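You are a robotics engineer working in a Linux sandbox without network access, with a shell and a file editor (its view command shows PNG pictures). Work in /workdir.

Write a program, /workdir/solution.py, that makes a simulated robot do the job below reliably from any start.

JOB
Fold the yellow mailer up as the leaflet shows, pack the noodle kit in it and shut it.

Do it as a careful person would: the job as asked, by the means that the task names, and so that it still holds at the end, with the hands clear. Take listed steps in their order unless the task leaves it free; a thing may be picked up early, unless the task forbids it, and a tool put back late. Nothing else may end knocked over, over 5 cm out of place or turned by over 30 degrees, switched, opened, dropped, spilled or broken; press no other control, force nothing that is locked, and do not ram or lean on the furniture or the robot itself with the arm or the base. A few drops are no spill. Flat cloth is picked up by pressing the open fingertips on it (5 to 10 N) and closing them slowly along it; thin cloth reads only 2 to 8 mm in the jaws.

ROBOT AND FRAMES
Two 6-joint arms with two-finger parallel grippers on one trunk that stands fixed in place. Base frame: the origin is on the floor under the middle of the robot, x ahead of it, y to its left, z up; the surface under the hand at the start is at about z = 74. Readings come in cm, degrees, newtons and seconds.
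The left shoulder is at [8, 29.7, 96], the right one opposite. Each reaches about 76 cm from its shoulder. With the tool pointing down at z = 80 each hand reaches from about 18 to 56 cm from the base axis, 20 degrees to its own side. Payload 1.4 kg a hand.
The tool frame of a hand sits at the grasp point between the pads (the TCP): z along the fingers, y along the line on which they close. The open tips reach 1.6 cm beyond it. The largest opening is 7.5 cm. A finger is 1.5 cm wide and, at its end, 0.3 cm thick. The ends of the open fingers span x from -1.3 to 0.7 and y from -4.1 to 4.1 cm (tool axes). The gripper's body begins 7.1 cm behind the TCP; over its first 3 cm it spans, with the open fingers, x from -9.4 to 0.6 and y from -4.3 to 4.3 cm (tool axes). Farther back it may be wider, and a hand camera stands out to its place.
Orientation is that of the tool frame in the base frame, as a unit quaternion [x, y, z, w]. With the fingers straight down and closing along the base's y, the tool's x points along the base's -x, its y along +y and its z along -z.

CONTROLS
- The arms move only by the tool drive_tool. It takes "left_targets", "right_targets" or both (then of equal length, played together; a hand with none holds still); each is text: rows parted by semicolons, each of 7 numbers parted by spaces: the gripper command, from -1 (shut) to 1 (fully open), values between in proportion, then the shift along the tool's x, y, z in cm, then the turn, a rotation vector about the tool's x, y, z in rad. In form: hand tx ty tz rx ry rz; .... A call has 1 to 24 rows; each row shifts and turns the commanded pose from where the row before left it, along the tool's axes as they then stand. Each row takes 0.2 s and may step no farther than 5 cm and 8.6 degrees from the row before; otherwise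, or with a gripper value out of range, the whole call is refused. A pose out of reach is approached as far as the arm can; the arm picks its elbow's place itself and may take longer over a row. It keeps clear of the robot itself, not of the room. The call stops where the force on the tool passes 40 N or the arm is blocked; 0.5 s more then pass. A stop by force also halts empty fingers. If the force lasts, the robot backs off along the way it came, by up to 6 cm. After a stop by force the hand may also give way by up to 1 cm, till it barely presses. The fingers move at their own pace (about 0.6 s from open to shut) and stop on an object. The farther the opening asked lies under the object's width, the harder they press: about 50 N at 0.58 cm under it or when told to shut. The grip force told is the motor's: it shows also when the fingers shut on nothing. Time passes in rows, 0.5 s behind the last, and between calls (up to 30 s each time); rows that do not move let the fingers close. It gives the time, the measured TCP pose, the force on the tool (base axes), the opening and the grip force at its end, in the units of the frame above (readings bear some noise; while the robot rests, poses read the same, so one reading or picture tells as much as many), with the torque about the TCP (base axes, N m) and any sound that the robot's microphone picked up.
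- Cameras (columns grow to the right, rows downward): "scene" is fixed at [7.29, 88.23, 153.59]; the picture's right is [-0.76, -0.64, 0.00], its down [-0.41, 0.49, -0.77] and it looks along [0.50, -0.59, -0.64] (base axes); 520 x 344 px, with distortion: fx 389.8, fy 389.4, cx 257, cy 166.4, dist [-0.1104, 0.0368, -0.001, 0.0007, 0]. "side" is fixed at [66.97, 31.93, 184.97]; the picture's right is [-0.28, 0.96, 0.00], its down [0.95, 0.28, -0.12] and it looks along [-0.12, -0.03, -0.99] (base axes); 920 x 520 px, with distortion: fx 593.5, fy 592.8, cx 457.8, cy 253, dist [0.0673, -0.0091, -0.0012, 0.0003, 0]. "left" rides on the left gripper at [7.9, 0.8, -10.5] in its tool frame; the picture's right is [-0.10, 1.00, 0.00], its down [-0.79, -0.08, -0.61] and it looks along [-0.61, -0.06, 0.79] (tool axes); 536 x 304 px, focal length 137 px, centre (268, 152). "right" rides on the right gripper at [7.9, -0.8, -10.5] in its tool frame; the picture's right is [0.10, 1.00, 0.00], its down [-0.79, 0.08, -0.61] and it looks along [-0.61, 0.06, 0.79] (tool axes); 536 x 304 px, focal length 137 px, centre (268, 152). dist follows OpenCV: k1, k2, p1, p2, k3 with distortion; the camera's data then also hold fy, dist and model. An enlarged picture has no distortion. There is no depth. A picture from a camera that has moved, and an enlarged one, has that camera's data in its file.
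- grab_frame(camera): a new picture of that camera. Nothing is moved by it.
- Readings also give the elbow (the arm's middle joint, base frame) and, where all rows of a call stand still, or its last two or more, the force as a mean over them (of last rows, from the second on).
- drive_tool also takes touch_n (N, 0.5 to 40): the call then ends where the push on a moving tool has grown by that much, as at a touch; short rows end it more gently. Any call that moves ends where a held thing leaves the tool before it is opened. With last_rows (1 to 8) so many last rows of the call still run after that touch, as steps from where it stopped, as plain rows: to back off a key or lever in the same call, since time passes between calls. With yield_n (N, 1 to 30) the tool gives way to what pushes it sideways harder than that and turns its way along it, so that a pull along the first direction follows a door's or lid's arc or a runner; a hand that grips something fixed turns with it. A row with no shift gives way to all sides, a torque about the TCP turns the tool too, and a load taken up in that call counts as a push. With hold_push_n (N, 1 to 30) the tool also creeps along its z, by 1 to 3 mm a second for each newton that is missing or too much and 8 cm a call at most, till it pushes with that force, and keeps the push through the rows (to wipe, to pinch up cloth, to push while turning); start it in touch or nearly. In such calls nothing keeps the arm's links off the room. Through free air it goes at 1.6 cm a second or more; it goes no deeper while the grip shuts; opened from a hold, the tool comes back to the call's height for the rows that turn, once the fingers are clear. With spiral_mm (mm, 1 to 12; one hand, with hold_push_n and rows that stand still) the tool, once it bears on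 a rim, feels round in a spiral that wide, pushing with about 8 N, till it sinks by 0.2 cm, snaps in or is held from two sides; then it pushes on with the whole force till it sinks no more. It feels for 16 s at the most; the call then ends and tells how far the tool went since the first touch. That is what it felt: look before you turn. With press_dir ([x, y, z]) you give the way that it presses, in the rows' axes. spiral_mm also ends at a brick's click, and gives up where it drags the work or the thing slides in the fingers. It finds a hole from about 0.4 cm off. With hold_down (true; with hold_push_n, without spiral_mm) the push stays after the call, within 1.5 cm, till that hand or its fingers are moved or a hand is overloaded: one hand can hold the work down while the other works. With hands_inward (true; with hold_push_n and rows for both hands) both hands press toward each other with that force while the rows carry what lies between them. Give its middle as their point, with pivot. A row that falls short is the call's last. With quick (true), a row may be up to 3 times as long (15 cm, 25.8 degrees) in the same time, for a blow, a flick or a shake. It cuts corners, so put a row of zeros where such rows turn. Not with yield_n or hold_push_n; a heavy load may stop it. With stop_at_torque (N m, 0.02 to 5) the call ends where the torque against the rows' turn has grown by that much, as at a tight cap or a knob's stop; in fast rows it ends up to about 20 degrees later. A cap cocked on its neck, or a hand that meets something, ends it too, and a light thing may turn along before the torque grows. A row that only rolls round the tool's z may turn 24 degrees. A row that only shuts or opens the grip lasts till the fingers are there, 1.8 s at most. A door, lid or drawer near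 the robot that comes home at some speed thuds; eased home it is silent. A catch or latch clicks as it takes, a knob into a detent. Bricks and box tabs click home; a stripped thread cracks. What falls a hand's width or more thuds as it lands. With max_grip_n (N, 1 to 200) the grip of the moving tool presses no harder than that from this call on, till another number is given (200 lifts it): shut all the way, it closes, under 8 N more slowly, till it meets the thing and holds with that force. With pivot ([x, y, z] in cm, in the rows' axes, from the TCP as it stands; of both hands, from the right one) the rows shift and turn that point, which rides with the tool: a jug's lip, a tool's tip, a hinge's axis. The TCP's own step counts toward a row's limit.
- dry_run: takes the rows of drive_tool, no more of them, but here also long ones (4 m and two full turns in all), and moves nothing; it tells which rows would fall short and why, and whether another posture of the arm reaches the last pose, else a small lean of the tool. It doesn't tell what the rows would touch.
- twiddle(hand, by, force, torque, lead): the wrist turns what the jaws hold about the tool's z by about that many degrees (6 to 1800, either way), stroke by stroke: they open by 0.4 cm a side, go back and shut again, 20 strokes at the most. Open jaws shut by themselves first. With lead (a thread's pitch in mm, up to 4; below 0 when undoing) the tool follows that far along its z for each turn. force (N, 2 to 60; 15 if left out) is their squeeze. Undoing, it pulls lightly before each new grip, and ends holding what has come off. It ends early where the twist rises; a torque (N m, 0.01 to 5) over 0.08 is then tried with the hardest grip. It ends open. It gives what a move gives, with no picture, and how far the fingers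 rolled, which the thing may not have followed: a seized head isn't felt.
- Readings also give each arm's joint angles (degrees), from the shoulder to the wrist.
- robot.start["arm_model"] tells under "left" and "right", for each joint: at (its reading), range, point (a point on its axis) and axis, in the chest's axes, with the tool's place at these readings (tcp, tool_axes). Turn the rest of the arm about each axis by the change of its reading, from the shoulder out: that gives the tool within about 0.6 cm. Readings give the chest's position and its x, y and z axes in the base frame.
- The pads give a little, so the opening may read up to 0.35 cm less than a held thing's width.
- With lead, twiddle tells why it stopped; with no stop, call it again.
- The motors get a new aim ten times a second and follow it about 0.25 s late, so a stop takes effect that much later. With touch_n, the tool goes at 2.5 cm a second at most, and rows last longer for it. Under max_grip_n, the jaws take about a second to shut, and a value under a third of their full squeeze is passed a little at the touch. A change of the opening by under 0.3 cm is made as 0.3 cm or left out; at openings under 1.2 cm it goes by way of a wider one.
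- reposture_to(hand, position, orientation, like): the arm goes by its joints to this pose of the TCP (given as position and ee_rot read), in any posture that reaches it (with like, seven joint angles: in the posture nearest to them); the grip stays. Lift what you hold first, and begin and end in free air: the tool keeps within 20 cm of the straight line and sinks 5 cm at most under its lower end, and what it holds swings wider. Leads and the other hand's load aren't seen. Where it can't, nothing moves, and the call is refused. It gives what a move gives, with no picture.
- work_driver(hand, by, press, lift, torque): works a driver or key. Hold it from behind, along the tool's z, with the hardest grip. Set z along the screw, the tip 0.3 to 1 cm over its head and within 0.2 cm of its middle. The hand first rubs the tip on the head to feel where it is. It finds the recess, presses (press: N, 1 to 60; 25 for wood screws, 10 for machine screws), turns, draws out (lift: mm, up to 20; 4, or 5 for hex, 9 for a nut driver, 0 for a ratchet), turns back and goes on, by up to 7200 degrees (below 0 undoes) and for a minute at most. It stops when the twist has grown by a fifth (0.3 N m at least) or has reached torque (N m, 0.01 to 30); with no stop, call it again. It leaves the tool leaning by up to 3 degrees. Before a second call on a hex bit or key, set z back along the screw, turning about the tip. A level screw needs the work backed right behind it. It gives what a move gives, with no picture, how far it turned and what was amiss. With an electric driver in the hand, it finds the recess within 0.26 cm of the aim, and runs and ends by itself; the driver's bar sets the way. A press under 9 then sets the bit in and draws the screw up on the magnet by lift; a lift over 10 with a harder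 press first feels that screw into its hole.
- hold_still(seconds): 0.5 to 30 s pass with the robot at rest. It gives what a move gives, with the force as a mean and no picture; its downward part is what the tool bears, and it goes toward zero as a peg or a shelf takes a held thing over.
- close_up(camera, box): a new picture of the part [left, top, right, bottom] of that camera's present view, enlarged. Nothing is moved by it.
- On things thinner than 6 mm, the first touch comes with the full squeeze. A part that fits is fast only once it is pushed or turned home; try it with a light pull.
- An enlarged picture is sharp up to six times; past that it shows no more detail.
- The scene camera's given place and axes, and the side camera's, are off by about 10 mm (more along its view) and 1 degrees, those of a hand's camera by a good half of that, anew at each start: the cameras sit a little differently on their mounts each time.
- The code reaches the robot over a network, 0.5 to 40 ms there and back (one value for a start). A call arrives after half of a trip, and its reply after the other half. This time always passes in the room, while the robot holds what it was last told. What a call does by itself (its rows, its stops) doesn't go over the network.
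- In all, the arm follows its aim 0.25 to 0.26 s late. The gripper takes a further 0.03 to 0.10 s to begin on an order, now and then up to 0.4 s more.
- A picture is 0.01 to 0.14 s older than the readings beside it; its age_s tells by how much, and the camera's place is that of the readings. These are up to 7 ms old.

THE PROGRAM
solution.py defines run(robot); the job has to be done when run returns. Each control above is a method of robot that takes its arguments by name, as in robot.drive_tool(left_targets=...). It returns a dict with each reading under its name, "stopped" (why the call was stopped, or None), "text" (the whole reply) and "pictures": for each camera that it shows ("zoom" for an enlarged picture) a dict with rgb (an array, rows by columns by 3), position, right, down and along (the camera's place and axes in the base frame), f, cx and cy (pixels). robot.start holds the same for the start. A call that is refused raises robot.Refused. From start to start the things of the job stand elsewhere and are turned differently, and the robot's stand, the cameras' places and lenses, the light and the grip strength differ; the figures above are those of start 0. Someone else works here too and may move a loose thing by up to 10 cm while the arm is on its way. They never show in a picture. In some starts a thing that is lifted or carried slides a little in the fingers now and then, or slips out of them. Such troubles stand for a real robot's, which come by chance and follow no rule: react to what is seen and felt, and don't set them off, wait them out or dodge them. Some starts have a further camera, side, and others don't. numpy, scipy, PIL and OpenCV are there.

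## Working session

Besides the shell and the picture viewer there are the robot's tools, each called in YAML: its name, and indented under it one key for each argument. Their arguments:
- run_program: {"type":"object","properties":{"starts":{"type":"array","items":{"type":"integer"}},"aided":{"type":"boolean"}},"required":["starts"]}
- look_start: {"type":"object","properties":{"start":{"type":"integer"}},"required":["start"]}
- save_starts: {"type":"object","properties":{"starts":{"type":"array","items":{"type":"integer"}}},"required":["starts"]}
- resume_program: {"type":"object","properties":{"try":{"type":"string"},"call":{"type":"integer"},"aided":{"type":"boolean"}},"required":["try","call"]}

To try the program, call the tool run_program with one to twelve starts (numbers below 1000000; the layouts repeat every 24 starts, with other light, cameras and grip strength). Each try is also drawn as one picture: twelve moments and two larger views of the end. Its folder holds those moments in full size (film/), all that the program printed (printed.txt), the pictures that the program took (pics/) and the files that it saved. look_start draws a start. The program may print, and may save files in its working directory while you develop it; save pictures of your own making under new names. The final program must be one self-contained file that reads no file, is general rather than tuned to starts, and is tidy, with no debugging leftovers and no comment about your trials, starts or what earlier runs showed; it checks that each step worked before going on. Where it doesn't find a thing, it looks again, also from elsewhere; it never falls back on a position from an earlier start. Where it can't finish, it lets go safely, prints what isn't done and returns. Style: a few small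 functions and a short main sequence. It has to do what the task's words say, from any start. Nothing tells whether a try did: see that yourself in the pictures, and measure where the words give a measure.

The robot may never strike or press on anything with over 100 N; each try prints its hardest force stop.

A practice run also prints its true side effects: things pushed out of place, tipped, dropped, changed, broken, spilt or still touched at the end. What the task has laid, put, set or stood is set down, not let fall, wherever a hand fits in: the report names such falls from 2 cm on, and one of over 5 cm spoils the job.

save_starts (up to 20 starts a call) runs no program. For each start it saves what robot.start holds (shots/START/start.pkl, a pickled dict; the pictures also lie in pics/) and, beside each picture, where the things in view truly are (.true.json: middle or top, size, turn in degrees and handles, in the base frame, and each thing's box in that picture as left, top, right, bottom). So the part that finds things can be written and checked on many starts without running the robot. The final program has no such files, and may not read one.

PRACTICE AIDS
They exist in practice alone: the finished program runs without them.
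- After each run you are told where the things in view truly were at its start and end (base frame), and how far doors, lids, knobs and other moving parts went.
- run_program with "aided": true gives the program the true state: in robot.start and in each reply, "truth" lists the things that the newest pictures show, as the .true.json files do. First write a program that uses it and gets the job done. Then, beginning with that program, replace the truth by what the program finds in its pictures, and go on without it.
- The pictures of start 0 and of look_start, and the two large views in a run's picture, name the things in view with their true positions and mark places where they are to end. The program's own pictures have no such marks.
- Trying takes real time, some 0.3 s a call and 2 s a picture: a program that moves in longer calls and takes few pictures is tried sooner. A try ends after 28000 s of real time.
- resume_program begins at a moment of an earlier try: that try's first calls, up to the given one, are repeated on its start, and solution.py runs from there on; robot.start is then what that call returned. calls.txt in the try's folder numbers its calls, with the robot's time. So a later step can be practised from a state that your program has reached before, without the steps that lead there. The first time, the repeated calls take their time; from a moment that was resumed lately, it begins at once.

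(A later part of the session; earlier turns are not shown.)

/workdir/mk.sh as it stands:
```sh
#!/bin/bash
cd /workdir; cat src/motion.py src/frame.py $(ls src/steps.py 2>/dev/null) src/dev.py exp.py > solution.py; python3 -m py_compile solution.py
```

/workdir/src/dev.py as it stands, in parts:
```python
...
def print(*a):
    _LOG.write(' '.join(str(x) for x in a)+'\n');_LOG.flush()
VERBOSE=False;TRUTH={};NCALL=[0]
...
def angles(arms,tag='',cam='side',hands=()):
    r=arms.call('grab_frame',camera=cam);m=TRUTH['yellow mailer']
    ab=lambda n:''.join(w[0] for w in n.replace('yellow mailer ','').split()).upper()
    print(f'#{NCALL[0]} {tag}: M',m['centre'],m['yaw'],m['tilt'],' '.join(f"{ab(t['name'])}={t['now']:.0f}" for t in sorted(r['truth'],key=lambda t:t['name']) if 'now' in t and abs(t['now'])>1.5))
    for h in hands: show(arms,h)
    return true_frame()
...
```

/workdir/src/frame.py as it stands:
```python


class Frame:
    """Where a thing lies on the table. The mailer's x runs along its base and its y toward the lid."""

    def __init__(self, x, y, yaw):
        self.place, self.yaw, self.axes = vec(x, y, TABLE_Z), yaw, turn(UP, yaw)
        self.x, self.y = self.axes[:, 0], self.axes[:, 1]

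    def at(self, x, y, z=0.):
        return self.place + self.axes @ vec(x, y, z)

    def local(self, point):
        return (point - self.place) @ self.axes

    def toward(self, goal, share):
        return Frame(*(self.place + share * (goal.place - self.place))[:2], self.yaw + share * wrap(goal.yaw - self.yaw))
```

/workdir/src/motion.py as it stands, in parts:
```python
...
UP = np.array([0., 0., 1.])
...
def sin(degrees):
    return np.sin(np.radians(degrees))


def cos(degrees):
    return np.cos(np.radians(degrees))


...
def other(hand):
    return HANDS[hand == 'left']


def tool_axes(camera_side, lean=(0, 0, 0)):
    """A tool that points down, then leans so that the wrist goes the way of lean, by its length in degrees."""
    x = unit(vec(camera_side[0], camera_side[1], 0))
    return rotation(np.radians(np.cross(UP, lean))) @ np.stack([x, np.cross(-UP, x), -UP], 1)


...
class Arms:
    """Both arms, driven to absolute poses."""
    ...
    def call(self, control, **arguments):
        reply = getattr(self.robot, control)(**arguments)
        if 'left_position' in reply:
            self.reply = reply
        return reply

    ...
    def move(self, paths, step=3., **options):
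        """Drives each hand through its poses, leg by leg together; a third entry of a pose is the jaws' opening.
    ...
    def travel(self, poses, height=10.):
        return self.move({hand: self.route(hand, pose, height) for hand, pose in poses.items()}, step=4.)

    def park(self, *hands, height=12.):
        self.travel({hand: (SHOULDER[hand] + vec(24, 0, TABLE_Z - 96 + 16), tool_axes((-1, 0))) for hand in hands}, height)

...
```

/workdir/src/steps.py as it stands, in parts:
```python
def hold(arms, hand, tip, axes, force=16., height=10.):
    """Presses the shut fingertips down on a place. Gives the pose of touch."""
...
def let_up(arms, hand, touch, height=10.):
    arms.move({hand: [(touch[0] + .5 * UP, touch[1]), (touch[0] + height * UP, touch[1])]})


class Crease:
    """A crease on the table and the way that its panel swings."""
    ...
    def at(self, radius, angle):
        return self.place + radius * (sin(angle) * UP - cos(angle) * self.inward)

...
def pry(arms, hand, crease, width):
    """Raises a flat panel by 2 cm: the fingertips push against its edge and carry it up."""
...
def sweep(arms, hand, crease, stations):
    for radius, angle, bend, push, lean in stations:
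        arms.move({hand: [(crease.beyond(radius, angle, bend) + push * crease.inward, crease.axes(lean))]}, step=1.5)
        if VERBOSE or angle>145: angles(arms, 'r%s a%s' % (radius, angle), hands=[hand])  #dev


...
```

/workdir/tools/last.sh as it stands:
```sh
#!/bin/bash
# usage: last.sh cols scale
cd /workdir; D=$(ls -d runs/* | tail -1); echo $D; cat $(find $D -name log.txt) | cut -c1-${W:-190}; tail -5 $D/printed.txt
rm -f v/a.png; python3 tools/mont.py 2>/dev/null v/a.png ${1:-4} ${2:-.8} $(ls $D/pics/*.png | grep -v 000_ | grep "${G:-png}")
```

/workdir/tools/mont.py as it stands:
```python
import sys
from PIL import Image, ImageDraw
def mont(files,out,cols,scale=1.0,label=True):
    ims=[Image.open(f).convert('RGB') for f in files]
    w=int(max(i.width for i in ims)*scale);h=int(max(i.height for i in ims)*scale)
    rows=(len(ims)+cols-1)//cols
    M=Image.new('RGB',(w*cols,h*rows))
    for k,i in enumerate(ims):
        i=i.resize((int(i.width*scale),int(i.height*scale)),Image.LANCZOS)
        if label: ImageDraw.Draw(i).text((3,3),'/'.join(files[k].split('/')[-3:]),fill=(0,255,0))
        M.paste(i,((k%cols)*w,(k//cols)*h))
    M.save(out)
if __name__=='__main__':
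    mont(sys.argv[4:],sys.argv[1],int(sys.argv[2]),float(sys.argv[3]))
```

```bash
cd /workdir; G=scene tools/last.sh 4 .8
```

```text
runs/040_start10
#1 start: M [44.4, 3.4, 74.1] -89.0 0 BW=67 FW=74 LFE=-9 L=16 RFE=-9
#10 pre: M [44.4, 3.1, 74.1] -89.0 0 BW=67 FW=74 LFE=-9 L=16 RFE=-9
       r tip [ 14.61 -10.83   3.  ] aim [ 14.59 -10.71   3.  ] F [ 0.1 -0.1  0.7] w 0.0
#12 ear0: M [44.4, 3.1, 74.1] -89.0 0 BW=67 FW=75 LFE=-9 L=16 RFE=11
       r tip [14.07 -7.76  3.13] aim [14.2  -7.49  3.  ] F [-1.21 -0.78  0.8 ] w 0.0
#14 ear40: M [44.4, 3.1, 74.1] -89.0 0 BW=67 FW=87 LFE=-9 L=16 RFE=37
       r tip [13.23 -5.16  3.07] aim [13.22 -4.8   3.  ] F [ 0.36 -2.11  1.5 ] w 0.0
#16 ear80: M [44.4, 3.1, 74.1] -89.0 0 BW=67 FW=77 LFE=-9 L=16 RFE=86
       r tip [10.79 -3.49  2.96] aim [10.73 -3.36  3.  ] F [ 0.58 -1.31  1.1 ] w 0.0
#18 ear110: M [44.4, 3.1, 74.1] -89.0 0 BW=67 FW=72 LFE=-9 L=16 RFE=114
       r tip [ 8.66 -3.65  2.98] aim [ 8.56 -3.55  3.  ] F [1.   0.18 0.2 ] w 0.0
#20 ear130: M [44.4, 3.1, 74.1] -89.0 0 BW=67 FW=71 LFE=-9 L=16 RFE=134
       r tip [ 7.41 -4.42  2.86] aim [ 7.3  -4.28  3.  ] F [ 0.61  0.29 -1.  ] w 0.0
#22 ear150: M [44.4, 3.1, 74.1] -89.0 0 BW=67 FW=70 LFE=-9 L=16 RFE=153
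       r tip [ 6.42 -5.52  2.92] aim [ 6.36 -5.39  3.  ] F [ 0.82  0.99 -1.4 ] w 0.0
#24 free: M [44.4, 3.1, 74.1] -89.0 0 BW=67 FW=70 LFE=-9 L=16 RFE=77
       r tip [19.65 -2.29  4.71] aim [19.53 -1.99  5.  ] F [-0.28  0.91 -0.6 ] w 0.0
#27 pre: M [44.4, 3.1, 74.1] -89.0 0 BW=67 FW=70 LFE=-9 L=16 RFE=77
       r tip [14.53 10.36  2.68] aim [14.59 10.72  3.  ] F [ 0.54  2.39 -0.9 ] w 0.0
#29 ear0: M [44.4, 3.1, 74.1] -89.0 0 BW=70 FW=70 LFE=-9 L=15 RBE=17 RFE=77
       r tip [14.16  7.45  2.81] aim [14.2   7.51  3.  ] F [ 0.75  2.79 -0.4 ] w 0.0
#31 ear40: M [44.4, 3.1, 74.1] -89.0 0 BW=70 FW=70 LFE=-9 L=14 RBE=45 RFE=77
       r tip [13.32  4.69  2.96] aim [13.22  4.81  3.  ] F [ 1.53  1.67 -1.6 ] w 0.0
#33 ear80: M [44.4, 3.1, 74.1] -89.0 0 BW=70 FW=70 LFE=-9 L=14 RBE=85 RFE=77
       r tip [10.78  3.01  2.76] aim [10.73  3.37  3.  ] F [ 0.62  1.39 -1.7 ] w 0.0
#35 ear110: M [44.4, 3.1, 74.1] -89.0 0 BW=68 FW=70 LFE=-9 L=14 RBE=116 RFE=77
       r tip [8.64 3.16 2.88] aim [8.56 3.56 3.  ] F [ 1.66 -2.33  0.9 ] w 0.0
#37 ear130: M [44.4, 3.1, 74.1] -89.0 0 BW=65 FW=70 LFE=-9 L=14 RBE=136 RFE=77
       r tip [7.34 4.04 2.83] aim [7.3  4.29 3.  ] F [ 1.07 -1.72 -0.8 ] w 0.0
#39 ear150: M [44.4, 3.1, 74.1] -89.0 0 BW=61 FW=70 LFE=-9 L=14 RBE=159 RFE=77
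       r tip [6.3  5.31 2.75] aim [6.36 5.41 3.  ] F [ 0.66 -2.21  0.8 ] w 0.0
#41 free: M [44.4, 3.1, 74.1] -89.0 0 BW=61 FW=70 LFE=-9 RBE=80 RFE=77
       r tip [19.53  1.84  4.91] aim [19.53  2.01  5.  ] F [-0.38  0.91 -2.  ] w 0.0
#52 pre: M [44.4, 3.3, 74.1] -89.0 0 BW=61 FW=70 LFE=-9 L=14 RBE=64 RFE=72
       l tip [-14.98 -10.76   3.15] aim [-14.99 -10.71   3.  ] F [-0.49  0.81  0.6 ] w 0.0
#54 ear0: M [44.4, 3.3, 74.1] -89.0 0 BW=61 FW=75 LFE=13 L=14 RBE=64 RFE=71
       l tip [-14.59  -7.48   3.02] aim [-14.6  -7.5   3. ] F [-0.82 -0.89 -0.6 ] w 0.0
#56 ear40: M [44.4, 3.3, 74.1] -89.0 0 BW=61 FW=83 LFE=43 L=14 RBE=64 RFE=68
       l tip [-13.56  -4.86   3.11] aim [-13.62  -4.8    3.  ] F [-0.32 -1.39  1.7 ] w 0.0
#58 ear80: M [44.4, 3.3, 74.1] -89.0 0 BW=61 FW=77 LFE=89 L=14 RBE=64 RFE=68
       l tip [-11.07  -3.49   3.08] aim [-11.13  -3.36   3.  ] F [-0.  -0.2  1.1] w 0.0
#60 ear110: M [44.4, 3.3, 74.1] -89.0 0 BW=61 FW=72 LFE=115 L=14 RBE=64 RFE=68
       l tip [-9.14 -3.51  2.98] aim [-8.96 -3.55  3.  ] F [-0.47  1.71 -1.3 ] w 0.0
#62 ear130: M [44.4, 3.3, 74.1] -89.0 0 BW=61 FW=70 LFE=135 L=14 RBE=64 RFE=68
       l tip [-7.76 -4.21  3.11] aim [-7.7  -4.28  3.  ] F [-0.47  1.91 -1.4 ] w 0.0
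#64 ear150: M [44.4, 3.3, 74.1] -89.0 0 BW=61 FW=68 LFE=154 L=14 RBE=64 RFE=68
       l tip [-6.75 -5.38  2.96] aim [-6.76 -5.4   3.  ] F [-0.06  2.5   0.2 ] w 0.0
#66 free: M [44.4, 3.3, 74.1] -89.0 0 BW=61 FW=68 LFE=78 L=14 RBE=64 RFE=68
       l tip [-19.88  -2.02   5.1 ] aim [-19.93  -2.     5.  ] F [ 0.87 -1.52  0.6 ] w 0.0
#69 pre: M [44.4, 3.3, 74.1] -89.0 0 BW=61 FW=68 LFE=78 L=14 RBE=64 RFE=68
       l tip [-15.07  10.66   2.7 ] aim [-14.99  10.71   3.  ] F [-0.97  1.82  0.1 ] w 0.0
#71 ear0: M [44.4, 3.3, 74.1] -89.0 0 BW=72 FW=68 LBE=16 LFE=78 L=14 RBE=56 RFE=68
       l tip [-14.54   7.47   2.98] aim [-14.6   7.5   3. ] F [ 0.33  1.99 -0.7 ] w 0.0
#73 ear40: M [44.4, 3.3, 74.1] -89.0 0 BW=72 FW=68 LBE=46 LFE=78 L=14 RBE=56 RFE=68
       l tip [-13.68   4.82   2.97] aim [-13.62   4.8    3.  ] F [-0.86  2.52 -1.2 ] w 0.0
#75 ear80: M [44.4, 3.3, 74.1] -89.0 0 BW=72 FW=68 LBE=88 LFE=78 L=14 RBE=56 RFE=68
       l tip [-11.2    3.36   2.87] aim [-11.13   3.37   3.  ] F [-1.78  0.93 -1.1 ] w 0.0
#77 ear110: M [44.4, 3.3, 74.1] -89.0 0 BW=69 FW=68 LBE=119 LFE=78 L=14 RBE=59 RFE=68
       l tip [-8.99  3.51  2.97] aim [-8.96  3.56  3.  ] F [-0.02 -1.   -0.2 ] w 0.0
#79 ear130: M [44.4, 3.3, 74.1] -89.0 0 BW=66 FW=68 LBE=137 LFE=78 L=14 RBE=61 RFE=68
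       l tip [-7.72  4.23  3.1 ] aim [-7.7   4.28  3.  ] F [-1.52 -0.97  1.3 ] w 0.0
#81 ear150: M [44.4, 3.3, 74.1] -89.0 0 BW=60 FW=68 LBE=157 LFE=78 L=14 RBE=62 RFE=68
       l tip [-6.77  5.37  3.16] aim [-6.76  5.4   3.  ] F [ 0.07 -1.7   0.2 ] w 0.0
#83 free: M [44.4, 3.3, 74.1] -89.0 0 BW=60 FW=68 LBE=79 LFE=78 L=14 RBE=62 RFE=68
       l tip [-19.99   2.04   4.98] aim [-19.93   2.     5.  ] F [-0.7   0.11 -0.4 ] w 0.0
#87 end: M [44.4, 3.3, 74.1] -89.0 0 FW=68 LBE=79 LFE=78 RBE=62 RFE=68
```

```bash
cd /workdir; tail -1 runs/040_start10/calls.txt; cat > exp.py <<'E'
SIDE={'left':-1,'right':1}
def hold_base(arms,hand,f,force=12):
    out=SIDE[hand]*f.x
    return hold(arms,hand,f.at(1.5*SIDE[hand],-1.5),tool_axes(-f.y,20*out-12*f.y),force,12)
def fold_side(arms,hand,f):
    side=SIDE[hand];out=side*f.x
    top=Crease(f.at(side*17,-1),-out)
    axes=pry(arms,hand,top,6.2)
    arms.move({hand:[(top.at(6.2,a)+push*top.inward,axes) for a,push in ((26,2.6),(34,2.4),(42,2.4),(50,2.3),(58,2.2))]},step=.5);angles(arms,'a',hands=[hand],cam='scene')
    arms.move({hand:[(top.at(6.2,58)-1.5*top.inward,axes),(top.at(10,35),axes),(top.at(9,5),top.axes(64))]},step=2);angles(arms,'rel',hands=[hand])
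    print('shift',f.local(top.place))
    root=Crease(f.at(side*10.6,-1),-out)
    sweep(arms,hand,root,[(10.5,5,0,0,64),(10,22,0,0,64),(7,38,0,0,64),(4.5,58,0,0,64),(4,88,0,0,64)])
    def fork(dx,z,gap,lean):
        return (root.place+dx*out+z*UP+gap/2*(sin(lean)*UP-cos(lean)*out),root.axes(lean),gap)
    for st in [(.5,3.8,3,64),(.3,3.8,6,64),(0,3.8,5.5,45),(0,3.8,5,25),(0,3.8,4.8,5),(0,3,3.8,0),(0,2,2.4,0),(0,1.4,1.4,0),(0,1.2,0,0),(0,1.2,0,0),(0,1.2,3,0),(0,9,3,0)]:
        arms.move({hand:[fork(*st)]},step=1);angles(arms,str(st),hands=[hand],cam='scene')
def run(robot):
    global VERBOSE
    arms=Arms(robot);f=angles(arms,'start');VERBOSE=True
    hand='left'
    touch=hold_base(arms,other(hand),f,14)
    fold_side(arms,hand,f)
    arms.park(hand)
    angles(arms,'end');arms.call('grab_frame',camera='scene')
E
./mk.sh
```

```text
233 233.1 s grab_frame
```

resume_program:
  try: "runs/040_start10"
  call: 233
  aided: true

```text
start 10: the program ran to its end; ended at 282 s after 57 calls; force stops 0; side effects: kit is still touched; picture: runs/041_start10/film.png
truly, at the start (base frame, cm): yellow mailer middle [37.1, 2.7, 74.1], turned -106.0 degrees; noodle kit middle [67.0, -23.2, 75.9], turned 130.0 degrees; yellow mailer inside top [37.5, 2.6, 74.2], turned -106.0 degrees; yellow mailer right inner wall middle [31.6, -16.9, 74.1], turned to 0.0 degrees (shut 90.0, open 0.0); yellow mailer right wall top middle [32.5, -13.7, 74.1], turned to 0.0 degrees (shut 90.0, open 0.0); yellow mailer right back ear middle [42.7, -12.7, 74.1], turned to 0.0 degrees (shut 90.0, open 0.0); yellow mailer right outer wall middle [33.4, -10.5, 74.1], turned to 0.0 degrees (shut 90.0, open 0.0); yellow mailer left front ear middle [31.5, 18.1,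 74.1], turned to -0.0 degrees (shut 90.0, open 0.0); yellow mailer front wall middle [27.8, 5.3, 74.1], turned to 0.0 degrees (shut 90.0, open 0.0); yellow mailer left outer wall middle [40.8, 15.9, 74.1], turned to 0.0 degrees (shut 90.0, open 0.0); yellow mailer left wall top middle [41.7, 19.1, 74.1], turned to 0.0 degrees (shut 90.0, open 0.0); yellow mailer right lid wing middle [52.6, -14.3, 74.1], turned to 0.0 degrees (shut 90.0, open 0.0); yellow mailer left inner wall middle [42.6, 22.3, 74.1], turned to 0.0 degrees (shut 90.0, open 0.0); yellow mailer right front ear middle [24.3, -7.5, 74.1], turned to -0.0 degrees (shut 90.0, open 0.0); yellow mailer left back ear middle [49.9, 12.9, 74.1], turned to 0.0 degrees (shut 90.0, open 0.0); yellow mailer back wall middle [46.4, 0.1, 74.1], turned to -0.0 degrees (shut 90.0, open 0.0)
truly, at the end (base frame, cm): yellow mailer middle [44.4, 3.6, 74.1], turned -89.0 degrees; noodle kit middle [67.0, -23.2, 75.9], turned 130.0 degrees; yellow mailer inside top [44.8, 3.6, 74.2], turned -89.0 degrees; yellow mailer front wall middle [36.2, 3.5, 76.7], turned to 57.4 degrees (shut 90.0, open 0.0); yellow mailer right front ear middle [38.8, -7.9, 78.1], turned to 68.5 degrees (shut 90.0, open 0.0); yellow mailer right outer wall middle [44.7, -10.1, 74.1], turned to 0.1 degrees (shut 90.0, open 0.0); yellow mailer back wall middle [53.3, 3.8, 76.2], turned to 42.9 degrees (shut 90.0, open 0.0); yellow mailer right back ear middle [51.6, -8.0, 78.0], turned to 61.7 degrees (shut 90.0, open 0.0); yellow mailer left inner wall middle [44.2, 12.0, 82.7], turned to -47.5 degrees (shut 90.0, open 0.0); yellow mailer right wall top middle [44.8, -13.4, 74.1], turned to -0.1 degrees (shut 90.0, open 0.0); yellow mailer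 left front ear middle [38.5, 13.3, 78.1], turned to 101.2 degrees (shut 90.0, open 0.0); yellow mailer left outer wall middle [44.2, 14.3, 77.2], turned to 87.8 degrees (shut 90.0, open 0.0); yellow mailer left wall top middle [44.2, 14.2, 80.3], turned to 89.6 degrees (shut 90.0, open 0.0); yellow mailer left back ear middle [51.0, 13.5, 78.2], turned to 102.1 degrees (shut 90.0, open 0.0); yellow mailer right inner wall middle [44.8, -16.7, 74.1], turned to -0.1 degrees (shut 90.0, open 0.0); yellow mailer lid middle [59.1, 3.9, 83.8], turned to 14.4 degrees (shut 90.0, open 0.0)
truly, parts that move: yellow mailer right inner wall turns from 90 (shut) to 0 (open) degrees: 0 at the start, -0.1 to 0 on the way, -0.1 at the end; yellow mailer right wall top turns from 90 (shut) to 0 (open) degrees: 0 at the start, -0.1 to 0 on the way, -0.1 at the end; yellow mailer right back ear turns from 90 (shut) to 0 (open) degrees: 0 at the start, -0.7 to 159.4 on the way, 61.7 at the end; yellow mailer right outer wall turns from 90 (shut) to 0 (open) degrees: 0 at the start, 0 to 0.5 on the way, 0.1 at the end; yellow mailer left front ear turns from 90 (shut) to 0 (open) degrees: -0 at the start, -9.2 to 172 on the way, 101.2 at the end; yellow mailer front wall turns from 90 (shut) to 0 (open) degrees: 0 at the start, 0 to 86.7 on the way, 57.4 at the end; yellow mailer left outer wall turns from 90 (shut) to 0 (open) degrees: 0 at the start, -0.1 to 163.9 on the way, 87.8 at the end; yellow mailer left wall top turns from 90 (shut) to 0 (open) degrees: 0 at the start, -0.7 to 170.4 on the way, 89.6 at the end
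```

```bash
cd /workdir; G=scene tools/last.sh 4 .8
```

```text
runs/041_start10
#1 start: M [44.4, 3.3, 74.1] -89.0 0 FW=68 LBE=79 LFE=78 RBE=62 RFE=68
      pre l tip [-22.71  -1.27  -0.31] aim [-19.87  -1.    -0.82] F [-7.4   0.13  6.9 ] w 0.0
#16 pried: M [44.4, 3.4, 74.1] -89.0 0 BW=60 FW=68 LBE=79 LFE=78 LIW=9 LWT=8 L=14 RBE=62 RFE=68
       l tip [-22.36  -1.2    1.67] aim [-19.57  -1.     1.78] F [-6.98  1.32  0.6 ] w 0.0
#18 a: M [44.4, 3.4, 74.1] -89.0 0 BW=60 FW=68 LBE=79 LFE=78 LIW=47 LWT=11 L=14 RBE=62 RFE=68
       l tip [-19.75  -1.26   5.08] aim [-17.57  -1.     5.04] F [-4.37  1.48  4.5 ] w 0.0
#20 rel: M [44.4, 3.4, 74.1] -89.0 0 BW=60 FW=68 LBE=79 LFE=78 LIW=19 L=14 RBE=62 RFE=68
       l tip [-25.58  -0.9    0.54] aim [-25.46  -1.     0.57] F [ 1.89 -0.83  1.3 ] w 0.0
shift [-16.59  -1.    -0.22]
#22 r10.5 a5: M [44.4, 3.4, 74.1] -89.0 0 BW=60 FW=68 LBE=79 LFE=78 LIW=20 L=14 RBE=62 RFE=68
       l tip [-21.08  -1.05   0.65] aim [-20.96  -1.     0.92] F [-0.89  0.82 -0.3 ] w 0.0
#24 r10 a22: M [44.4, 3.4, 74.1] -89.0 0 BW=60 FW=68 LBE=79 LFE=78 LIW=27 LOW=10 LWT=4 L=14 RBE=62 RFE=68
       l tip [-20.02  -0.97   3.52] aim [-19.77  -1.     3.75] F [-1.38  1.32 -1.6 ] w 0.0
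#26 r7 a38: M [44.4, 3.4, 74.1] -89.0 0 BW=60 FW=68 LBE=79 LFE=78 LIW=20 LOW=34 L=14 RBE=62 RFE=68
       l tip [-16.23  -0.95   4.01] aim [-16.02  -1.     4.31] F [-2.98  1.45 -0.5 ] w 0.0
#28 r4.5 a58: M [44.4, 3.4, 74.1] -89.0 0 BW=60 FW=68 LBE=79 LFE=78 LIW=19 LOW=52 L=14 RBE=62 RFE=68
       l tip [-13.18  -0.78   3.59] aim [-12.88  -1.     3.82] F [-2.08  0.94  1.2 ] w 0.0
#30 r4 a88: M [44.4, 3.4, 74.1] -89.0 0 BW=60 FW=67 LBE=89 LFE=89 LIW=18 LOW=89 L=14 RBE=62 RFE=68
       l tip [-10.98  -1.06   3.43] aim [-10.64  -1.     4.  ] F [-2.08  0.94 -1.2 ] w 0.0
#32 (0.5, 3.8, 3, 64): M [44.4, 3.4, 74.1] -89.0 0 BW=60 FW=67 LBE=112 LFE=118 LIW=18 LOW=101 L=14 RBE=62 RFE=68
       l tip [-10.69  -0.92   4.56] aim [-10.34  -1.     5.15] F [-2.59  0.55 -0.3 ] w 3.0
#34 (0.3, 3.8, 6, 64): M [44.4, 3.4, 74.1] -89.0 0 BW=60 FW=67 LBE=119 LFE=125 LIW=22 LOW=105 LWT=3 L=14 RBE=62 RFE=68
       l tip [-9.66 -1.06  5.99] aim [-9.48 -1.    6.5 ] F [-1.5   0.23 -1.4 ] w 5.96
#36 (0, 3.8, 5.5, 45): M [44.4, 3.4, 74.1] -89.0 0 BW=60 FW=65 LBE=136 LFE=140 LIW=30 LOW=116 LWT=6 L=14 RBE=62 RFE=68
       l tip [-8.36 -0.7   5.91] aim [-8.56 -1.    5.74] F [-0.02 -1.4   0.7 ] w 5.39
#38 (0, 3.8, 5, 25): M [44.4, 3.4, 74.1] -89.0 0 BW=60 FW=64 LBE=153 LFE=157 LIW=41 LOW=126 LWT=13 L=14 RBE=62 RFE=68
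       l tip [-7.36 -0.35  5.32] aim [-8.23 -1.    4.86] F [1.02 1.28 3.3 ] w 5.12
#40 (0, 3.8, 4.8, 5): M [44.4, 3.4, 74.1] -89.0 0 BW=58 FW=61 LBE=163 LFE=164 LIW=42 LOW=132 LWT=49 L=14 RBE=62 RFE=68
       l tip [-6.87 -0.35  4.36] aim [-8.11 -1.    4.01] F [ 1.59 -0.63  5.5 ] w 4.85
#42 (0, 3, 3.8, 0): M [44.4, 3.4, 74.1] -89.0 0 BW=55 FW=57 LBE=162 LFE=164 LIW=24 LOW=132 LWT=66 L=14 RBE=62 RFE=68
       l tip [-6.23 -0.43  3.91] aim [-8.6 -1.   3. ] F [ 2.87 -1.85 16.9 ] w 3.84
#44 (0, 2, 2.4, 0): M [44.4, 3.4, 74.1] -89.0 0 BW=51 FW=53 LBE=162 LFE=163 LIW=7 LOW=132 LWT=84 L=14 RBE=62 RFE=68
       l tip [-6.1  -0.69  3.36] aim [-9.3 -1.   2. ] F [ 5.52 -4.5  28.2 ] w 2.51
#46 (0, 1.4, 1.4, 0): M [44.4, 3.4, 74.1] -89.0 0 BW=48 FW=50 LBE=164 LFE=164 LIW=-89 LOW=136 LWT=170 L=14 RBE=62 RFE=68
       l tip [-6.3  -0.71  3.04] aim [-9.8 -1.   1.4] F [ 4.39 -6.48 35.5 ] w 1.71
#48 (0, 1.2, 0, 0): M [44.4, 3.4, 74.1] -89.0 0 BW=43 FW=45 LBE=162 LFE=163 LIW=-98 LOW=143 LWT=166 RBE=62 RFE=68
       l tip [-6.04 -0.64  2.85] aim [-10.5  -1.    1.2] F [10.01 -5.08 29.9 ] w 1.04
#50 (0, 1.2, 0, 0): M [44.4, 3.4, 74.1] -89.0 0 BW=35 FW=38 LBE=161 LFE=162 LIW=-86 LOW=146 LWT=148 L=14 RBE=62 RFE=68
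       l tip [-5.88 -0.63  2.79] aim [-10.5  -1.    1.2] F [12.01 -5.01 27.1 ] w 1.07
#52 (0, 1.2, 3, 0): M [44.4, 3.6, 74.1] -89.0 0 BW=34 FW=39 LBE=171 LFE=172 LIW=-73 LOW=164 LWT=98 L=14 RBE=62 RFE=68
       l tip [-5.53 -0.3   1.75] aim [-8.8  -1.01  1.2 ] F [ 5.89 -0.8   4.4 ] w 3.12
#54 (0, 9, 3, 0): M [44.4, 3.6, 74.1] -89.0 0 BW=39 FW=55 LBE=111 LFE=114 LIW=-48 LOW=95 LWT=90 RBE=62 RFE=68
       l tip [-8.71 -1.23  8.61] aim [-8.8  -1.01  9.  ] F [ 0.31  0.69 -1.  ] w 3.04
#56 end: M [44.4, 3.6, 74.1] -89.0 0 BW=43 FW=57 LBE=102 LFE=101 LIW=-48 LOW=88 LWT=90 L=14 RBE=62 RFE=68
```

```bash
cd /workdir; D=runs/041_start10; ls $D/pics | grep png | tr '\n' ' '; python3 - <<'E'
from PIL import Image
import glob
fs=sorted(glob.glob('/workdir/runs/041_start10/pics/*scene.png'))
fs=[f for f in fs if '000_' not in f][-14:-6]
W=Image.new('RGB',(4*400,2*400))
for i,f in enumerate(fs):
    im=Image.open(f).crop((235,90,395,250)).resize((400,400),Image.LANCZOS).point(lambda v:min(255,int(255*(v/255)**.6)))
    W.paste(im,(i%4*400,i//4*400))
W.save('/workdir/v/b.png');print(fs)
E
```

```text
269_scene.png 270_side.png 286_side.png 288_scene.png 290_side.png 292_side.png 294_side.png 296_side.png 298_side.png 300_side.png 302_scene.png 304_scene.png 306_scene.png 308_scene.png 310_scene.png 312_scene.png 314_scene.png 316_scene.png 318_scene.png 320_scene.png 322_scene.png 324_scene.png 326_side.png 327_scene.png ['/workdir/runs/041_start10/pics/288_scene.png', '/workdir/runs/041_start10/pics/302_scene.png', '/workdir/runs/041_start10/pics/304_scene.png', '/workdir/runs/041_start10/pics/306_scene.png', '/workdir/runs/041_start10/pics/308_scene.png', '/workdir/runs/041_start10/pics/310_scene.png', '/workdir/runs/041_start10/pics/312_scene.png', '/workdir/runs/041_start10/pics/314_scene.png']
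```

View /workdir/v/b.png

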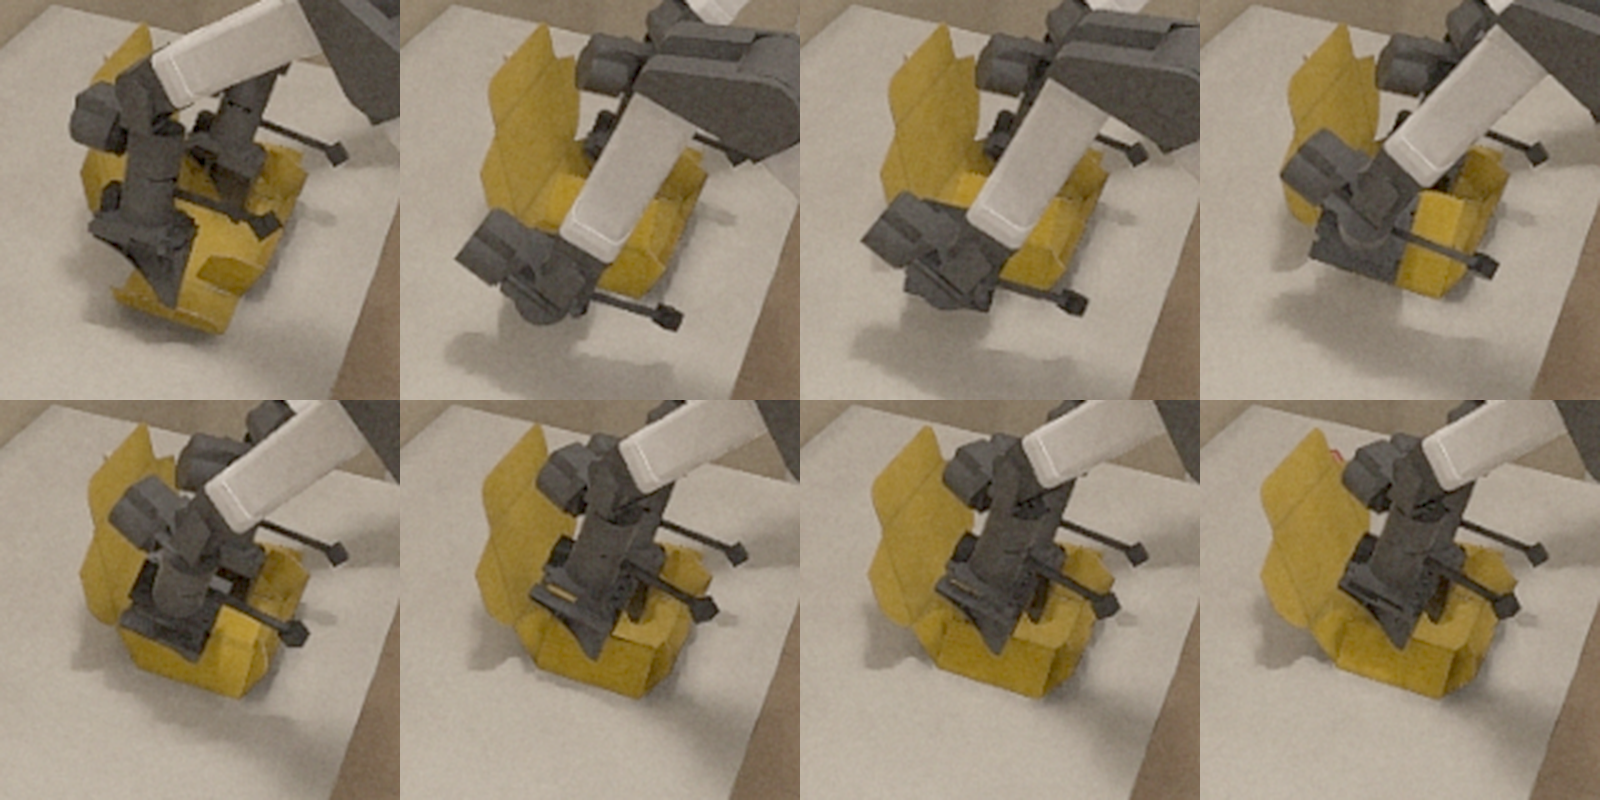

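```bash
cd /workdir; python3 - <<'E'
s=open('exp.py').read()
a=s.index("    print('shift'");b=s.index("def run")
s=s[:a]+'''    sweep(arms,hand,top,[(5.4,10,0,0,64),(5.2,45,0,0,62),(4.9,75,0,0,50),(4.6,105,0,0,35),(4.3,135,0,0,20)])
    arms.move({hand:[(top.at(4.6,a),top.axes(min(64,150-a))) for a in (110,85,60,40)]},step=1.5);angles(arms,'rel',hands=[hand])
    root=Crease(f.at(side*10.6,-1),-out)
    sweep(arms,hand,root,[(9,8,0,0,64),(7.2,14,0,0,64),(6.8,35,0,0,64),(4.3,45,0,0,64),(4,65,0,0,64)])
    def fork(dx,z,gap,lean):
        return (root.place+dx*out+z*UP+gap/2*(sin(lean)*UP-cos(lean)*out),root.axes(lean),gap)
    for st in [(3.5,3,7.5,64),(.6,3.8,7.5,55),(.6,3.8,6.8,40),(.6,3.8,5.8,22),(.6,3.8,4.9,5),(.4,3,3.7,0),(.3,2.2,2.2,0),(0,2,0,0),(0,2,0,0),(1,2,3,0),(1,9,3,0)]:
        arms.move({hand:[fork(*st)]},step=1);angles(arms,str(st),hands=[hand],cam='scene')
'''+s[b:]
open('exp.py','w').write(s)
E
./mk.sh; cat > tools/crop.py <<'E'
import sys,glob
from PIL import Image
# crop.py first last [l t size] : last run's scene pictures
D=sorted(glob.glob('/workdir/runs/*'))[-1]
fs=[f for f in sorted(glob.glob(D+'/pics/*scene.png')) if '000_' not in f]
a,b=int(sys.argv[1]),int(sys.argv[2]);fs=fs[a:b or None]
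l,t,s=map(int,sys.argv[3:6]) if len(sys.argv)>3 else (235,90,160)
S=330;W=Image.new('RGB',(4*S,((len(fs)+3)//4)*S))
for i,f in enumerate(fs):
    W.paste(Image.open(f).crop((l,t,l+s,t+s)).resize((S,S),Image.LANCZOS).point(lambda v:min(255,int(255*(v/255)**.6))),(i%4*S,i//4*S))
W.save('/workdir/v/b.png')
E
```

```text
(no output)
```

resume_program:
  try: "runs/040_start10"
  call: 233
  aided: true

```text
start 10: the program ran to its end; ended at 290 s after 67 calls; force stops 2, the hardest at 52 N; side effects: kit is still touched; picture: runs/042_start10/film.png
truly, at the start (base frame, cm): yellow mailer middle [37.1, 2.7, 74.1], turned -106.0 degrees; noodle kit middle [67.0, -23.2, 75.9], turned 130.0 degrees; yellow mailer inside top [37.5, 2.6, 74.2], turned -106.0 degrees; yellow mailer right inner wall middle [31.6, -16.9, 74.1], turned to 0.0 degrees (shut 90.0, open 0.0); yellow mailer right wall top middle [32.5, -13.7, 74.1], turned to 0.0 degrees (shut 90.0, open 0.0); yellow mailer right back ear middle [42.7, -12.7, 74.1], turned to 0.0 degrees (shut 90.0, open 0.0); yellow mailer right outer wall middle [33.4, -10.5, 74.1], turned to 0.0 degrees (shut 90.0, open 0.0); yellow mailer left front ear middle [31.5, 18.1, 74.1], turned to -0.0 degrees (shut 90.0, open 0.0); yellow mailer front wall middle [27.8, 5.3, 74.1], turned to 0.0 degrees (shut 90.0, open 0.0); yellow mailer left outer wall middle [40.8, 15.9, 74.1], turned to 0.0 degrees (shut 90.0, open 0.0); yellow mailer left wall top middle [41.7, 19.1, 74.1], turned to 0.0 degrees (shut 90.0, open 0.0); yellow mailer right lid wing middle [52.6, -14.3, 74.1], turned to 0.0 degrees (shut 90.0, open 0.0); yellow mailer left inner wall middle [42.6, 22.3, 74.1], turned to 0.0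 degrees (shut 90.0, open 0.0); yellow mailer right front ear middle [24.3, -7.5, 74.1], turned to -0.0 degrees (shut 90.0, open 0.0); yellow mailer left back ear middle [49.9, 12.9, 74.1], turned to 0.0 degrees (shut 90.0, open 0.0); yellow mailer back wall middle [46.4, 0.1, 74.1], turned to -0.0 degrees (shut 90.0, open 0.0)
truly, at the end (base frame, cm): yellow mailer middle [44.3, 9.2, 74.1], turned -91.0 degrees; noodle kit middle [67.0, -23.2, 75.9], turned 130.0 degrees; yellow mailer inside top [44.7, 9.2, 74.2], turned -91.0 degrees; yellow mailer right outer wall middle [44.1, -4.5, 74.1], turned to 0.1 degrees (shut 90.0, open 0.0); yellow mailer right front ear middle [36.3, -2.1, 77.9], turned to 68.5 degrees (shut 90.0, open 0.0); yellow mailer right wall top middle [44.1, -7.8, 74.1], turned to -0.1 degrees (shut 90.0, open 0.0); yellow mailer right back ear middle [52.3, -2.6, 77.7], turned to 62.9 degrees (shut 90.0, open 0.0); yellow mailer left inner wall middle [44.3, 10.3, 75.0], turned to 22.8 degrees (shut 90.0, open 0.0); yellow mailer right inner wall middle [44.0, -11.1, 74.1], turned to -0.1 degrees (shut 90.0, open 0.0); yellow mailer front wall middle [35.0, 9.3, 75.6], turned to 29.2 degrees (shut 90.0, open 0.0); yellow mailer left wall top middle [44.3, 13.5, 75.6], turned to 3.1 degrees (shut 90.0, open 0.0); yellow mailer back wall middle [53.7, 9.1, 75.4], turned to 24.4 degrees (shut 90.0, open 0.0); yellow mailer left outer wall middle [44.3, 16.7, 74.8], turned to 166.5 degrees (shut 90.0, open 0.0); yellow mailer left front ear middle [35.4, 16.7, 75.9], turned to 172.0 degrees (shut 90.0, open 0.0); yellow mailer left back ear middle [53.4, 16.5, 75.7], turned to 171.1 degrees (shut 90.0, open 0.0); yellow mailer right lid wing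 middle [61.7, -3.1, 80.8], turned to 0.4 degrees (shut 90.0, open 0.0)
truly, parts that move: yellow mailer right inner wall turns from 90 (shut) to 0 (open) degrees: 0 at the start, -0.1 to 0 on the way, -0.1 at the end; yellow mailer right wall top turns from 90 (shut) to 0 (open) degrees: 0 at the start, -0.1 to 0 on the way, -0.1 at the end; yellow mailer right back ear turns from 90 (shut) to 0 (open) degrees: 0 at the start, 0 to 62.9 on the way, 62.9 at the end; yellow mailer right outer wall turns from 90 (shut) to 0 (open) degrees: 0 at the start, 0 to 0.2 on the way, 0.1 at the end; yellow mailer left front ear turns from 90 (shut) to 0 (open) degrees: -0 at the start, -0 to 172 on the way, 172 at the end; yellow mailer front wall turns from 90 (shut) to 0 (open) degrees: 0 at the start, 0 to 78.5 on the way, 29.2 at the end; yellow mailer left outer wall turns from 90 (shut) to 0 (open) degrees: 0 at the start, -0.1 to 167.6 on the way, 166.5 at the end; yellow mailer left wall top turns from 90 (shut) to 0 (open) degrees: 0 at the start, 0 to 51.9 on the way, 3.1 at the end
```

```bash
cd /workdir; G=scene tools/last.sh 4 .8 | sed 's/M \[[^]]*\]//'
```

```text
runs/042_start10
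#1 start:  -89.0 0 FW=68 LBE=79 LFE=78 RBE=62 RFE=68
      pre l tip [-22.67  -1.26  -0.29] aim [-19.87  -1.    -0.81] F [-7.41 -0.37  6.4 ] w 0.0
#16 pried:  -89.0 0 BW=60 FW=68 LBE=79 LFE=78 LIW=9 LWT=8 L=14 RBE=62 RFE=68
       l tip [-22.31  -1.22   1.75] aim [-19.57  -1.     1.79] F [-7.79  0.44  1.  ] w 0.0
#18 a:  -89.0 0 BW=60 FW=68 LBE=79 LFE=78 LIW=49 LWT=10 L=14 RBE=62 RFE=68
       l tip [-19.63  -1.26   5.1 ] aim [-17.53  -1.     5.05] F [-3.59  0.86  4.5 ] w 0.0
#20 rel:  -89.0 0 BW=60 FW=68 LBE=79 LFE=78 LIW=21 L=14 RBE=62 RFE=68
       l tip [-25.49  -0.94   0.5 ] aim [-25.41  -1.     0.58] F [ 0.79 -0.71  1.  ] w 0.0
#22 r5.4 a10:  -89.0 0 BW=60 FW=68 LBE=79 LFE=78 LIW=21 L=14 RBE=62 RFE=68
       l tip [-21.91  -1.1    0.59] aim [-21.76  -1.     0.73] F [-2.39  0.54  1.5 ] w 0.0
#24 r5.2 a45:  -89.0 0 BW=60 FW=68 LBE=79 LFE=78 LIW=30 LOW=6 LWT=5 L=14 RBE=62 RFE=68
       l tip [-20.37  -1.04   3.27] aim [-20.12  -1.     3.47] F [-1.79  0.53 -1.5 ] w 0.0
#26 r4.9 a75:  -89.0 0 BW=60 FW=68 LBE=79 LFE=78 LIW=35 LOW=19 LWT=8 L=14 RBE=62 RFE=68
       l tip [-18.05  -0.79   4.18] aim [-17.71  -1.     4.53] F [-1.58  1.33 -2.1 ] w 0.0
#28 r4.6 a105:  -89.0 0 BW=60 FW=68 LBE=79 LFE=78 LIW=43 LOW=23 LWT=12 L=14 RBE=62 RFE=68
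       l tip [-16.52  -0.69   3.51] aim [-15.25  -1.     4.24] F [-7.7  -0.17  3.4 ] w 0.0
#30 r4.3 a135:  -89.0 0 BW=60 FW=68 LBE=79 LFE=78 LIW=38 LOW=8 LWT=52 L=14 RBE=62 RFE=68
       l tip [-16.22  -0.62   2.01] aim [-13.4   -1.     2.83] F [-10.21  -0.22   0.8 ] w 0.0
#32 rel:  -89.0 0 BW=60 FW=68 LBE=79 LFE=78 LIW=22 LOW=8 LWT=23 L=14 RBE=62 RFE=68
       l tip [-20.03  -0.9    2.61] aim [-19.96  -1.     2.75] F [0.2 0.1 0.8] w 0.0
#34 r9 a8:  -89.0 0 BW=60 FW=68 LBE=79 LFE=78 LIW=22 LOW=8 LWT=23 L=14 RBE=62 RFE=68
       l tip [-19.6   -0.97   1.04] aim [-19.41  -1.     1.25] F [-1.6  -0.27  0.6 ] w 0.0
#36 r7.2 a14:  -89.0 0 BW=60 FW=68 LBE=79 LFE=78 LIW=22 LOW=8 LWT=23 L=14 RBE=62 RFE=68
       l tip [-17.63  -1.1    1.46] aim [-17.49  -1.     1.74] F [-0.68  1.21 -0.8 ] w 0.0
#38 r6.8 a35:  -89.0 0 BW=60 FW=68 LBE=79 LFE=78 LIW=22 LOW=28 LWT=23 L=14 RBE=62 RFE=68
       l tip [-16.5   -1.07   3.51] aim [-16.07  -1.     3.9 ] F [-4.48  1.38 -0.4 ] w 0.0
#40 r4.3 a45:  -89.0 0 BW=60 FW=68 LBE=79 LFE=78 LIW=20 LOW=39 LWT=21 L=14 RBE=62 RFE=68
       l tip [-13.75  -0.97   2.76] aim [-13.54  -1.     3.04] F [-2.71 -0.35  1.  ] w 0.0
#42 r4 a65:  -89.0 0 BW=60 FW=68 LBE=79 LFE=78 LIW=20 LOW=52 LWT=21 L=14 RBE=62 RFE=68
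       l tip [-12.6   -1.     2.97] aim [-12.19  -1.     3.63] F [-2.47  1.54 -2.1 ] w 0.0
#44 (3.5, 3, 7.5, 64):  -89.0 0 BW=60 FW=67 LBE=86 LFE=86 LIW=20 LOW=82 LWT=23 L=14 RBE=62 RFE=68
       l tip [-12.5   -0.91   5.89] aim [-12.36  -1.     6.37] F [-0.58  1.31 -1.2 ] w 7.5
#46 (0.6, 3.8, 7.5, 55):  -89.0 0 BW=62 FW=69 LBE=110 LFE=108 LIW=26 LOW=96 LWT=27 L=14 RBE=62 RFE=68
       l tip [-9.01 -1.    6.59] aim [-8.95 -1.    6.87] F [-1.4   0.12 -1.8 ] w 7.5
#48 (0.6, 3.8, 6.8, 40):  -89.0 0 BW=67 FW=71 LBE=128 LFE=126 LIW=35 LOW=102 LWT=30 L=14 RBE=62 RFE=68
       l tip [-8.   -0.78  6.28] aim [-8.5  -1.    5.99] F [1.01 0.48 1.7 ] w 6.73
#50 (0.6, 3.8, 5.8, 22):  -89.0 0 BW=76 FW=77 LBE=151 LFE=151 LIW=43 LOW=110 LWT=26 L=9 RBE=62 RFE=68
       l tip [-6.86 -0.62  5.91] aim [-8.41 -1.    4.89] F [ 0.11  0.3  11.  ] w 5.79
#52 (0.6, 3.8, 4.9, 5):  -89.0 0 BW=78 FW=78 LBE=155 LFE=155 LIW=54 LOW=112 LWT=18 L=6 RBE=62 RFE=68
       l tip [-6.48 -0.97  5.43] aim [-8.66 -1.    4.01] F [-3.05 -2.95 27.6 ] w 4.96
  !#53 stopped in row 2 (left hand): the force on the tool passed its limit at 44 N (the readings are from after the stop); the commanded pose is now the measured one
#54 (0.4, 3, 3.7, 0):  -89.0 0 BW=77 FW=77 LBE=152 LFE=152 LIW=55 LOW=110 LWT=18 L=8 RBE=62 RFE=68
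       l tip [-5.68 -0.69  6.32] aim [-5.68 -0.69  6.32] F [-4.   -0.23 20.1 ] w 3.8
  !#55 stopped in row 5 (left hand): the force on the tool passed its limit at 52 N (the readings are from after the stop); the commanded pose is now the measured one
#56 (0.3, 2.2, 2.2, 0):  -89.0 0 BW=67 FW=68 LBE=154 LFE=154 LIW=51 LOW=118 LWT=18 L=13 RBE=62 RFE=68
       l tip [-5.48 -0.69  6.  ] aim [-5.48 -0.69  6.  ] F [ 0.31  0.49 10.4 ] w 3.29
#58 (0, 2, 0, 0):  -91.0 0 BW=29 FW=29 LBE=172 LFE=172 LIW=23 LOW=167 LWT=3 L=13 RBE=63 RFE=68
       l tip [-4.12 -0.9   1.99] aim [-4.56 -1.16  2.  ] F [2.09 0.34 5.9 ] w 0.0
#60 (0, 2, 0, 0):  -91.0 0 BW=28 FW=28 LBE=172 LFE=172 LIW=22 LOW=167 LWT=3 L=13 RBE=63 RFE=68
       l tip [-4.55 -0.95  1.89] aim [-4.56 -1.16  2.  ] F [ 0.81 -0.39  3.3 ] w 0.0
#62 (1, 2, 3, 0):  -91.0 0 BW=24 FW=24 LBE=172 LFE=172 LIW=21 LOW=168 LWT=2 RBE=63 RFE=68
       l tip [-5.6  -1.1   1.92] aim [-4.16 -1.15  2.  ] F [-2.69 -0.65  4.9 ] w 2.98
#64 (1, 9, 3, 0):  -91.0 0 BW=24 FW=27 LBE=172 LFE=172 LIW=22 LOW=167 LWT=2 L=13 RBE=63 RFE=68
       l tip [-4.88 -1.34  8.35] aim [-4.16 -1.15  9.  ] F [-0.12  1.1  -2.  ] w 3.01
#66 end:  -91.0 0 BW=24 FW=29 LBE=171 LFE=172 LIW=23 LOW=166 LWT=3 RBE=63 RFE=68
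```

```bash
cd /workdir; cat > exp.py <<'E'
SIDE={'left':-1,'right':1}
def hold_base(arms,hand,f,force=12):
    out=SIDE[hand]*f.x
    return hold(arms,hand,f.at(1*SIDE[hand],-1.5),tool_axes(-f.y,15*out-12*f.y),force,12)
def fold_ear(arms,hand,f,end,lean=44):
    side=SIDE[hand];out=side*f.x
    axes=tool_axes(-out-.25*f.y,lean*out-5*f.y)
    at=lambda r,a,z=3.3:(f.at(side*(10.3+r*cos(a)),end*(7.5-r*sin(a)),z),axes)
    arms.gap[hand]=0
    arms.travel({hand:at(11,-18,4)},9)
    arms.move({hand:[at(5.6,-35)]+[at(4.2,a) for a in range(-20,121,20)]+[at(4.2,140,2.8),at(4.2,163,2.3)]},step=1.5);angles(arms,'ear',hands=[hand])
    arms.move({hand:[at(4.2,130),at(4.5,100),at(5,70),at(7,40),at(11,30,5)]},step=2)
def raise_panel(arms,hand,crease,width,last):
    axes=pry(arms,hand,crease,width)
    arms.move({hand:[(crease.at(width,a)+2.4*crease.inward,axes) for a in np.linspace(26,last,5)]},step=.5);angles(arms,'raised',hands=[hand])
    return axes
def fold_side(arms,hand,f):
    side=SIDE[hand];out=side*f.x
    top=Crease(f.at(side*17,-1),-out)
    raise_panel(arms,hand,top,6.2,46)
    print('shift',f.local(top.place))
    for r,a,lean in ((4.6,85,10),(4.5,105,5),(4.4,125,5),(4.3,145,10),(4.3,162,12),(4.3,176,15)):
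        arms.move({hand:[(top.at(r,a),top.axes(lean,5))]},step=.7);angles(arms,'a%d'%a,hands=[hand])
    arms.move({hand:[(top.at(4.6,a),top.axes(15,5)) for a in (150,120,90,60)]},step=1.5);angles(arms,'rel',hands=[hand],cam='scene')
    root=Crease(f.at(side*10.6,-1),-out)
    axes=raise_panel(arms,hand,root,6.6,56)
    print('shift',f.local(root.place))
    arms.move({hand:[(root.at(6.6,56)+1.5*out,axes),(root.at(10.5,35),axes),(root.at(9.5,8),root.axes(64))]},step=2);angles(arms,'rel',hands=[hand],cam='scene')
    root=Crease(f.at(side*10.6,-1),-out)
    sweep(arms,hand,root,[(4.6,20,0,0,64),(4.4,50,0,0,64),(4.4,70,0,0,64)])
    def fork(dx,z,gap,lean):
        return (root.place+dx*out+z*UP+gap/2*(sin(lean)*UP-cos(lean)*out),root.axes(lean),gap)
    for st in [(2.2,4,7,64),(1.2,4,7,45),(.9,4,5.8,22),(.9,3.8,5,5),(.7,3,3.9,0),(.4,2.2,2.4,0),(0,2,0,0),(0,2,0,0),(1,2,3,0),(1,9,3,0)]:
        ok=arms.move({hand:[fork(*st)]},step=1);angles(arms,str(st),hands=[hand],cam='scene')
        if not ok: break
def run(robot):
    global VERBOSE
    arms=Arms(robot);f=angles(arms,'start');VERBOSE=True
    arms.park('left')
    for hand in ('right','left'):
        touch=hold_base(arms,other(hand),f,14)
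        for end in (-1,1): fold_ear(arms,hand,f,end)
        if hand=='left': break
        arms.park(hand)
        let_up(arms,other(hand),touch);arms.park(other(hand))
    f=angles(arms,'ears')
    fold_side(arms,hand,f)
    arms.park(hand)
    angles(arms,'end');arms.call('grab_frame',camera='scene')
E
./mk.sh
```

```text
(no output)
```

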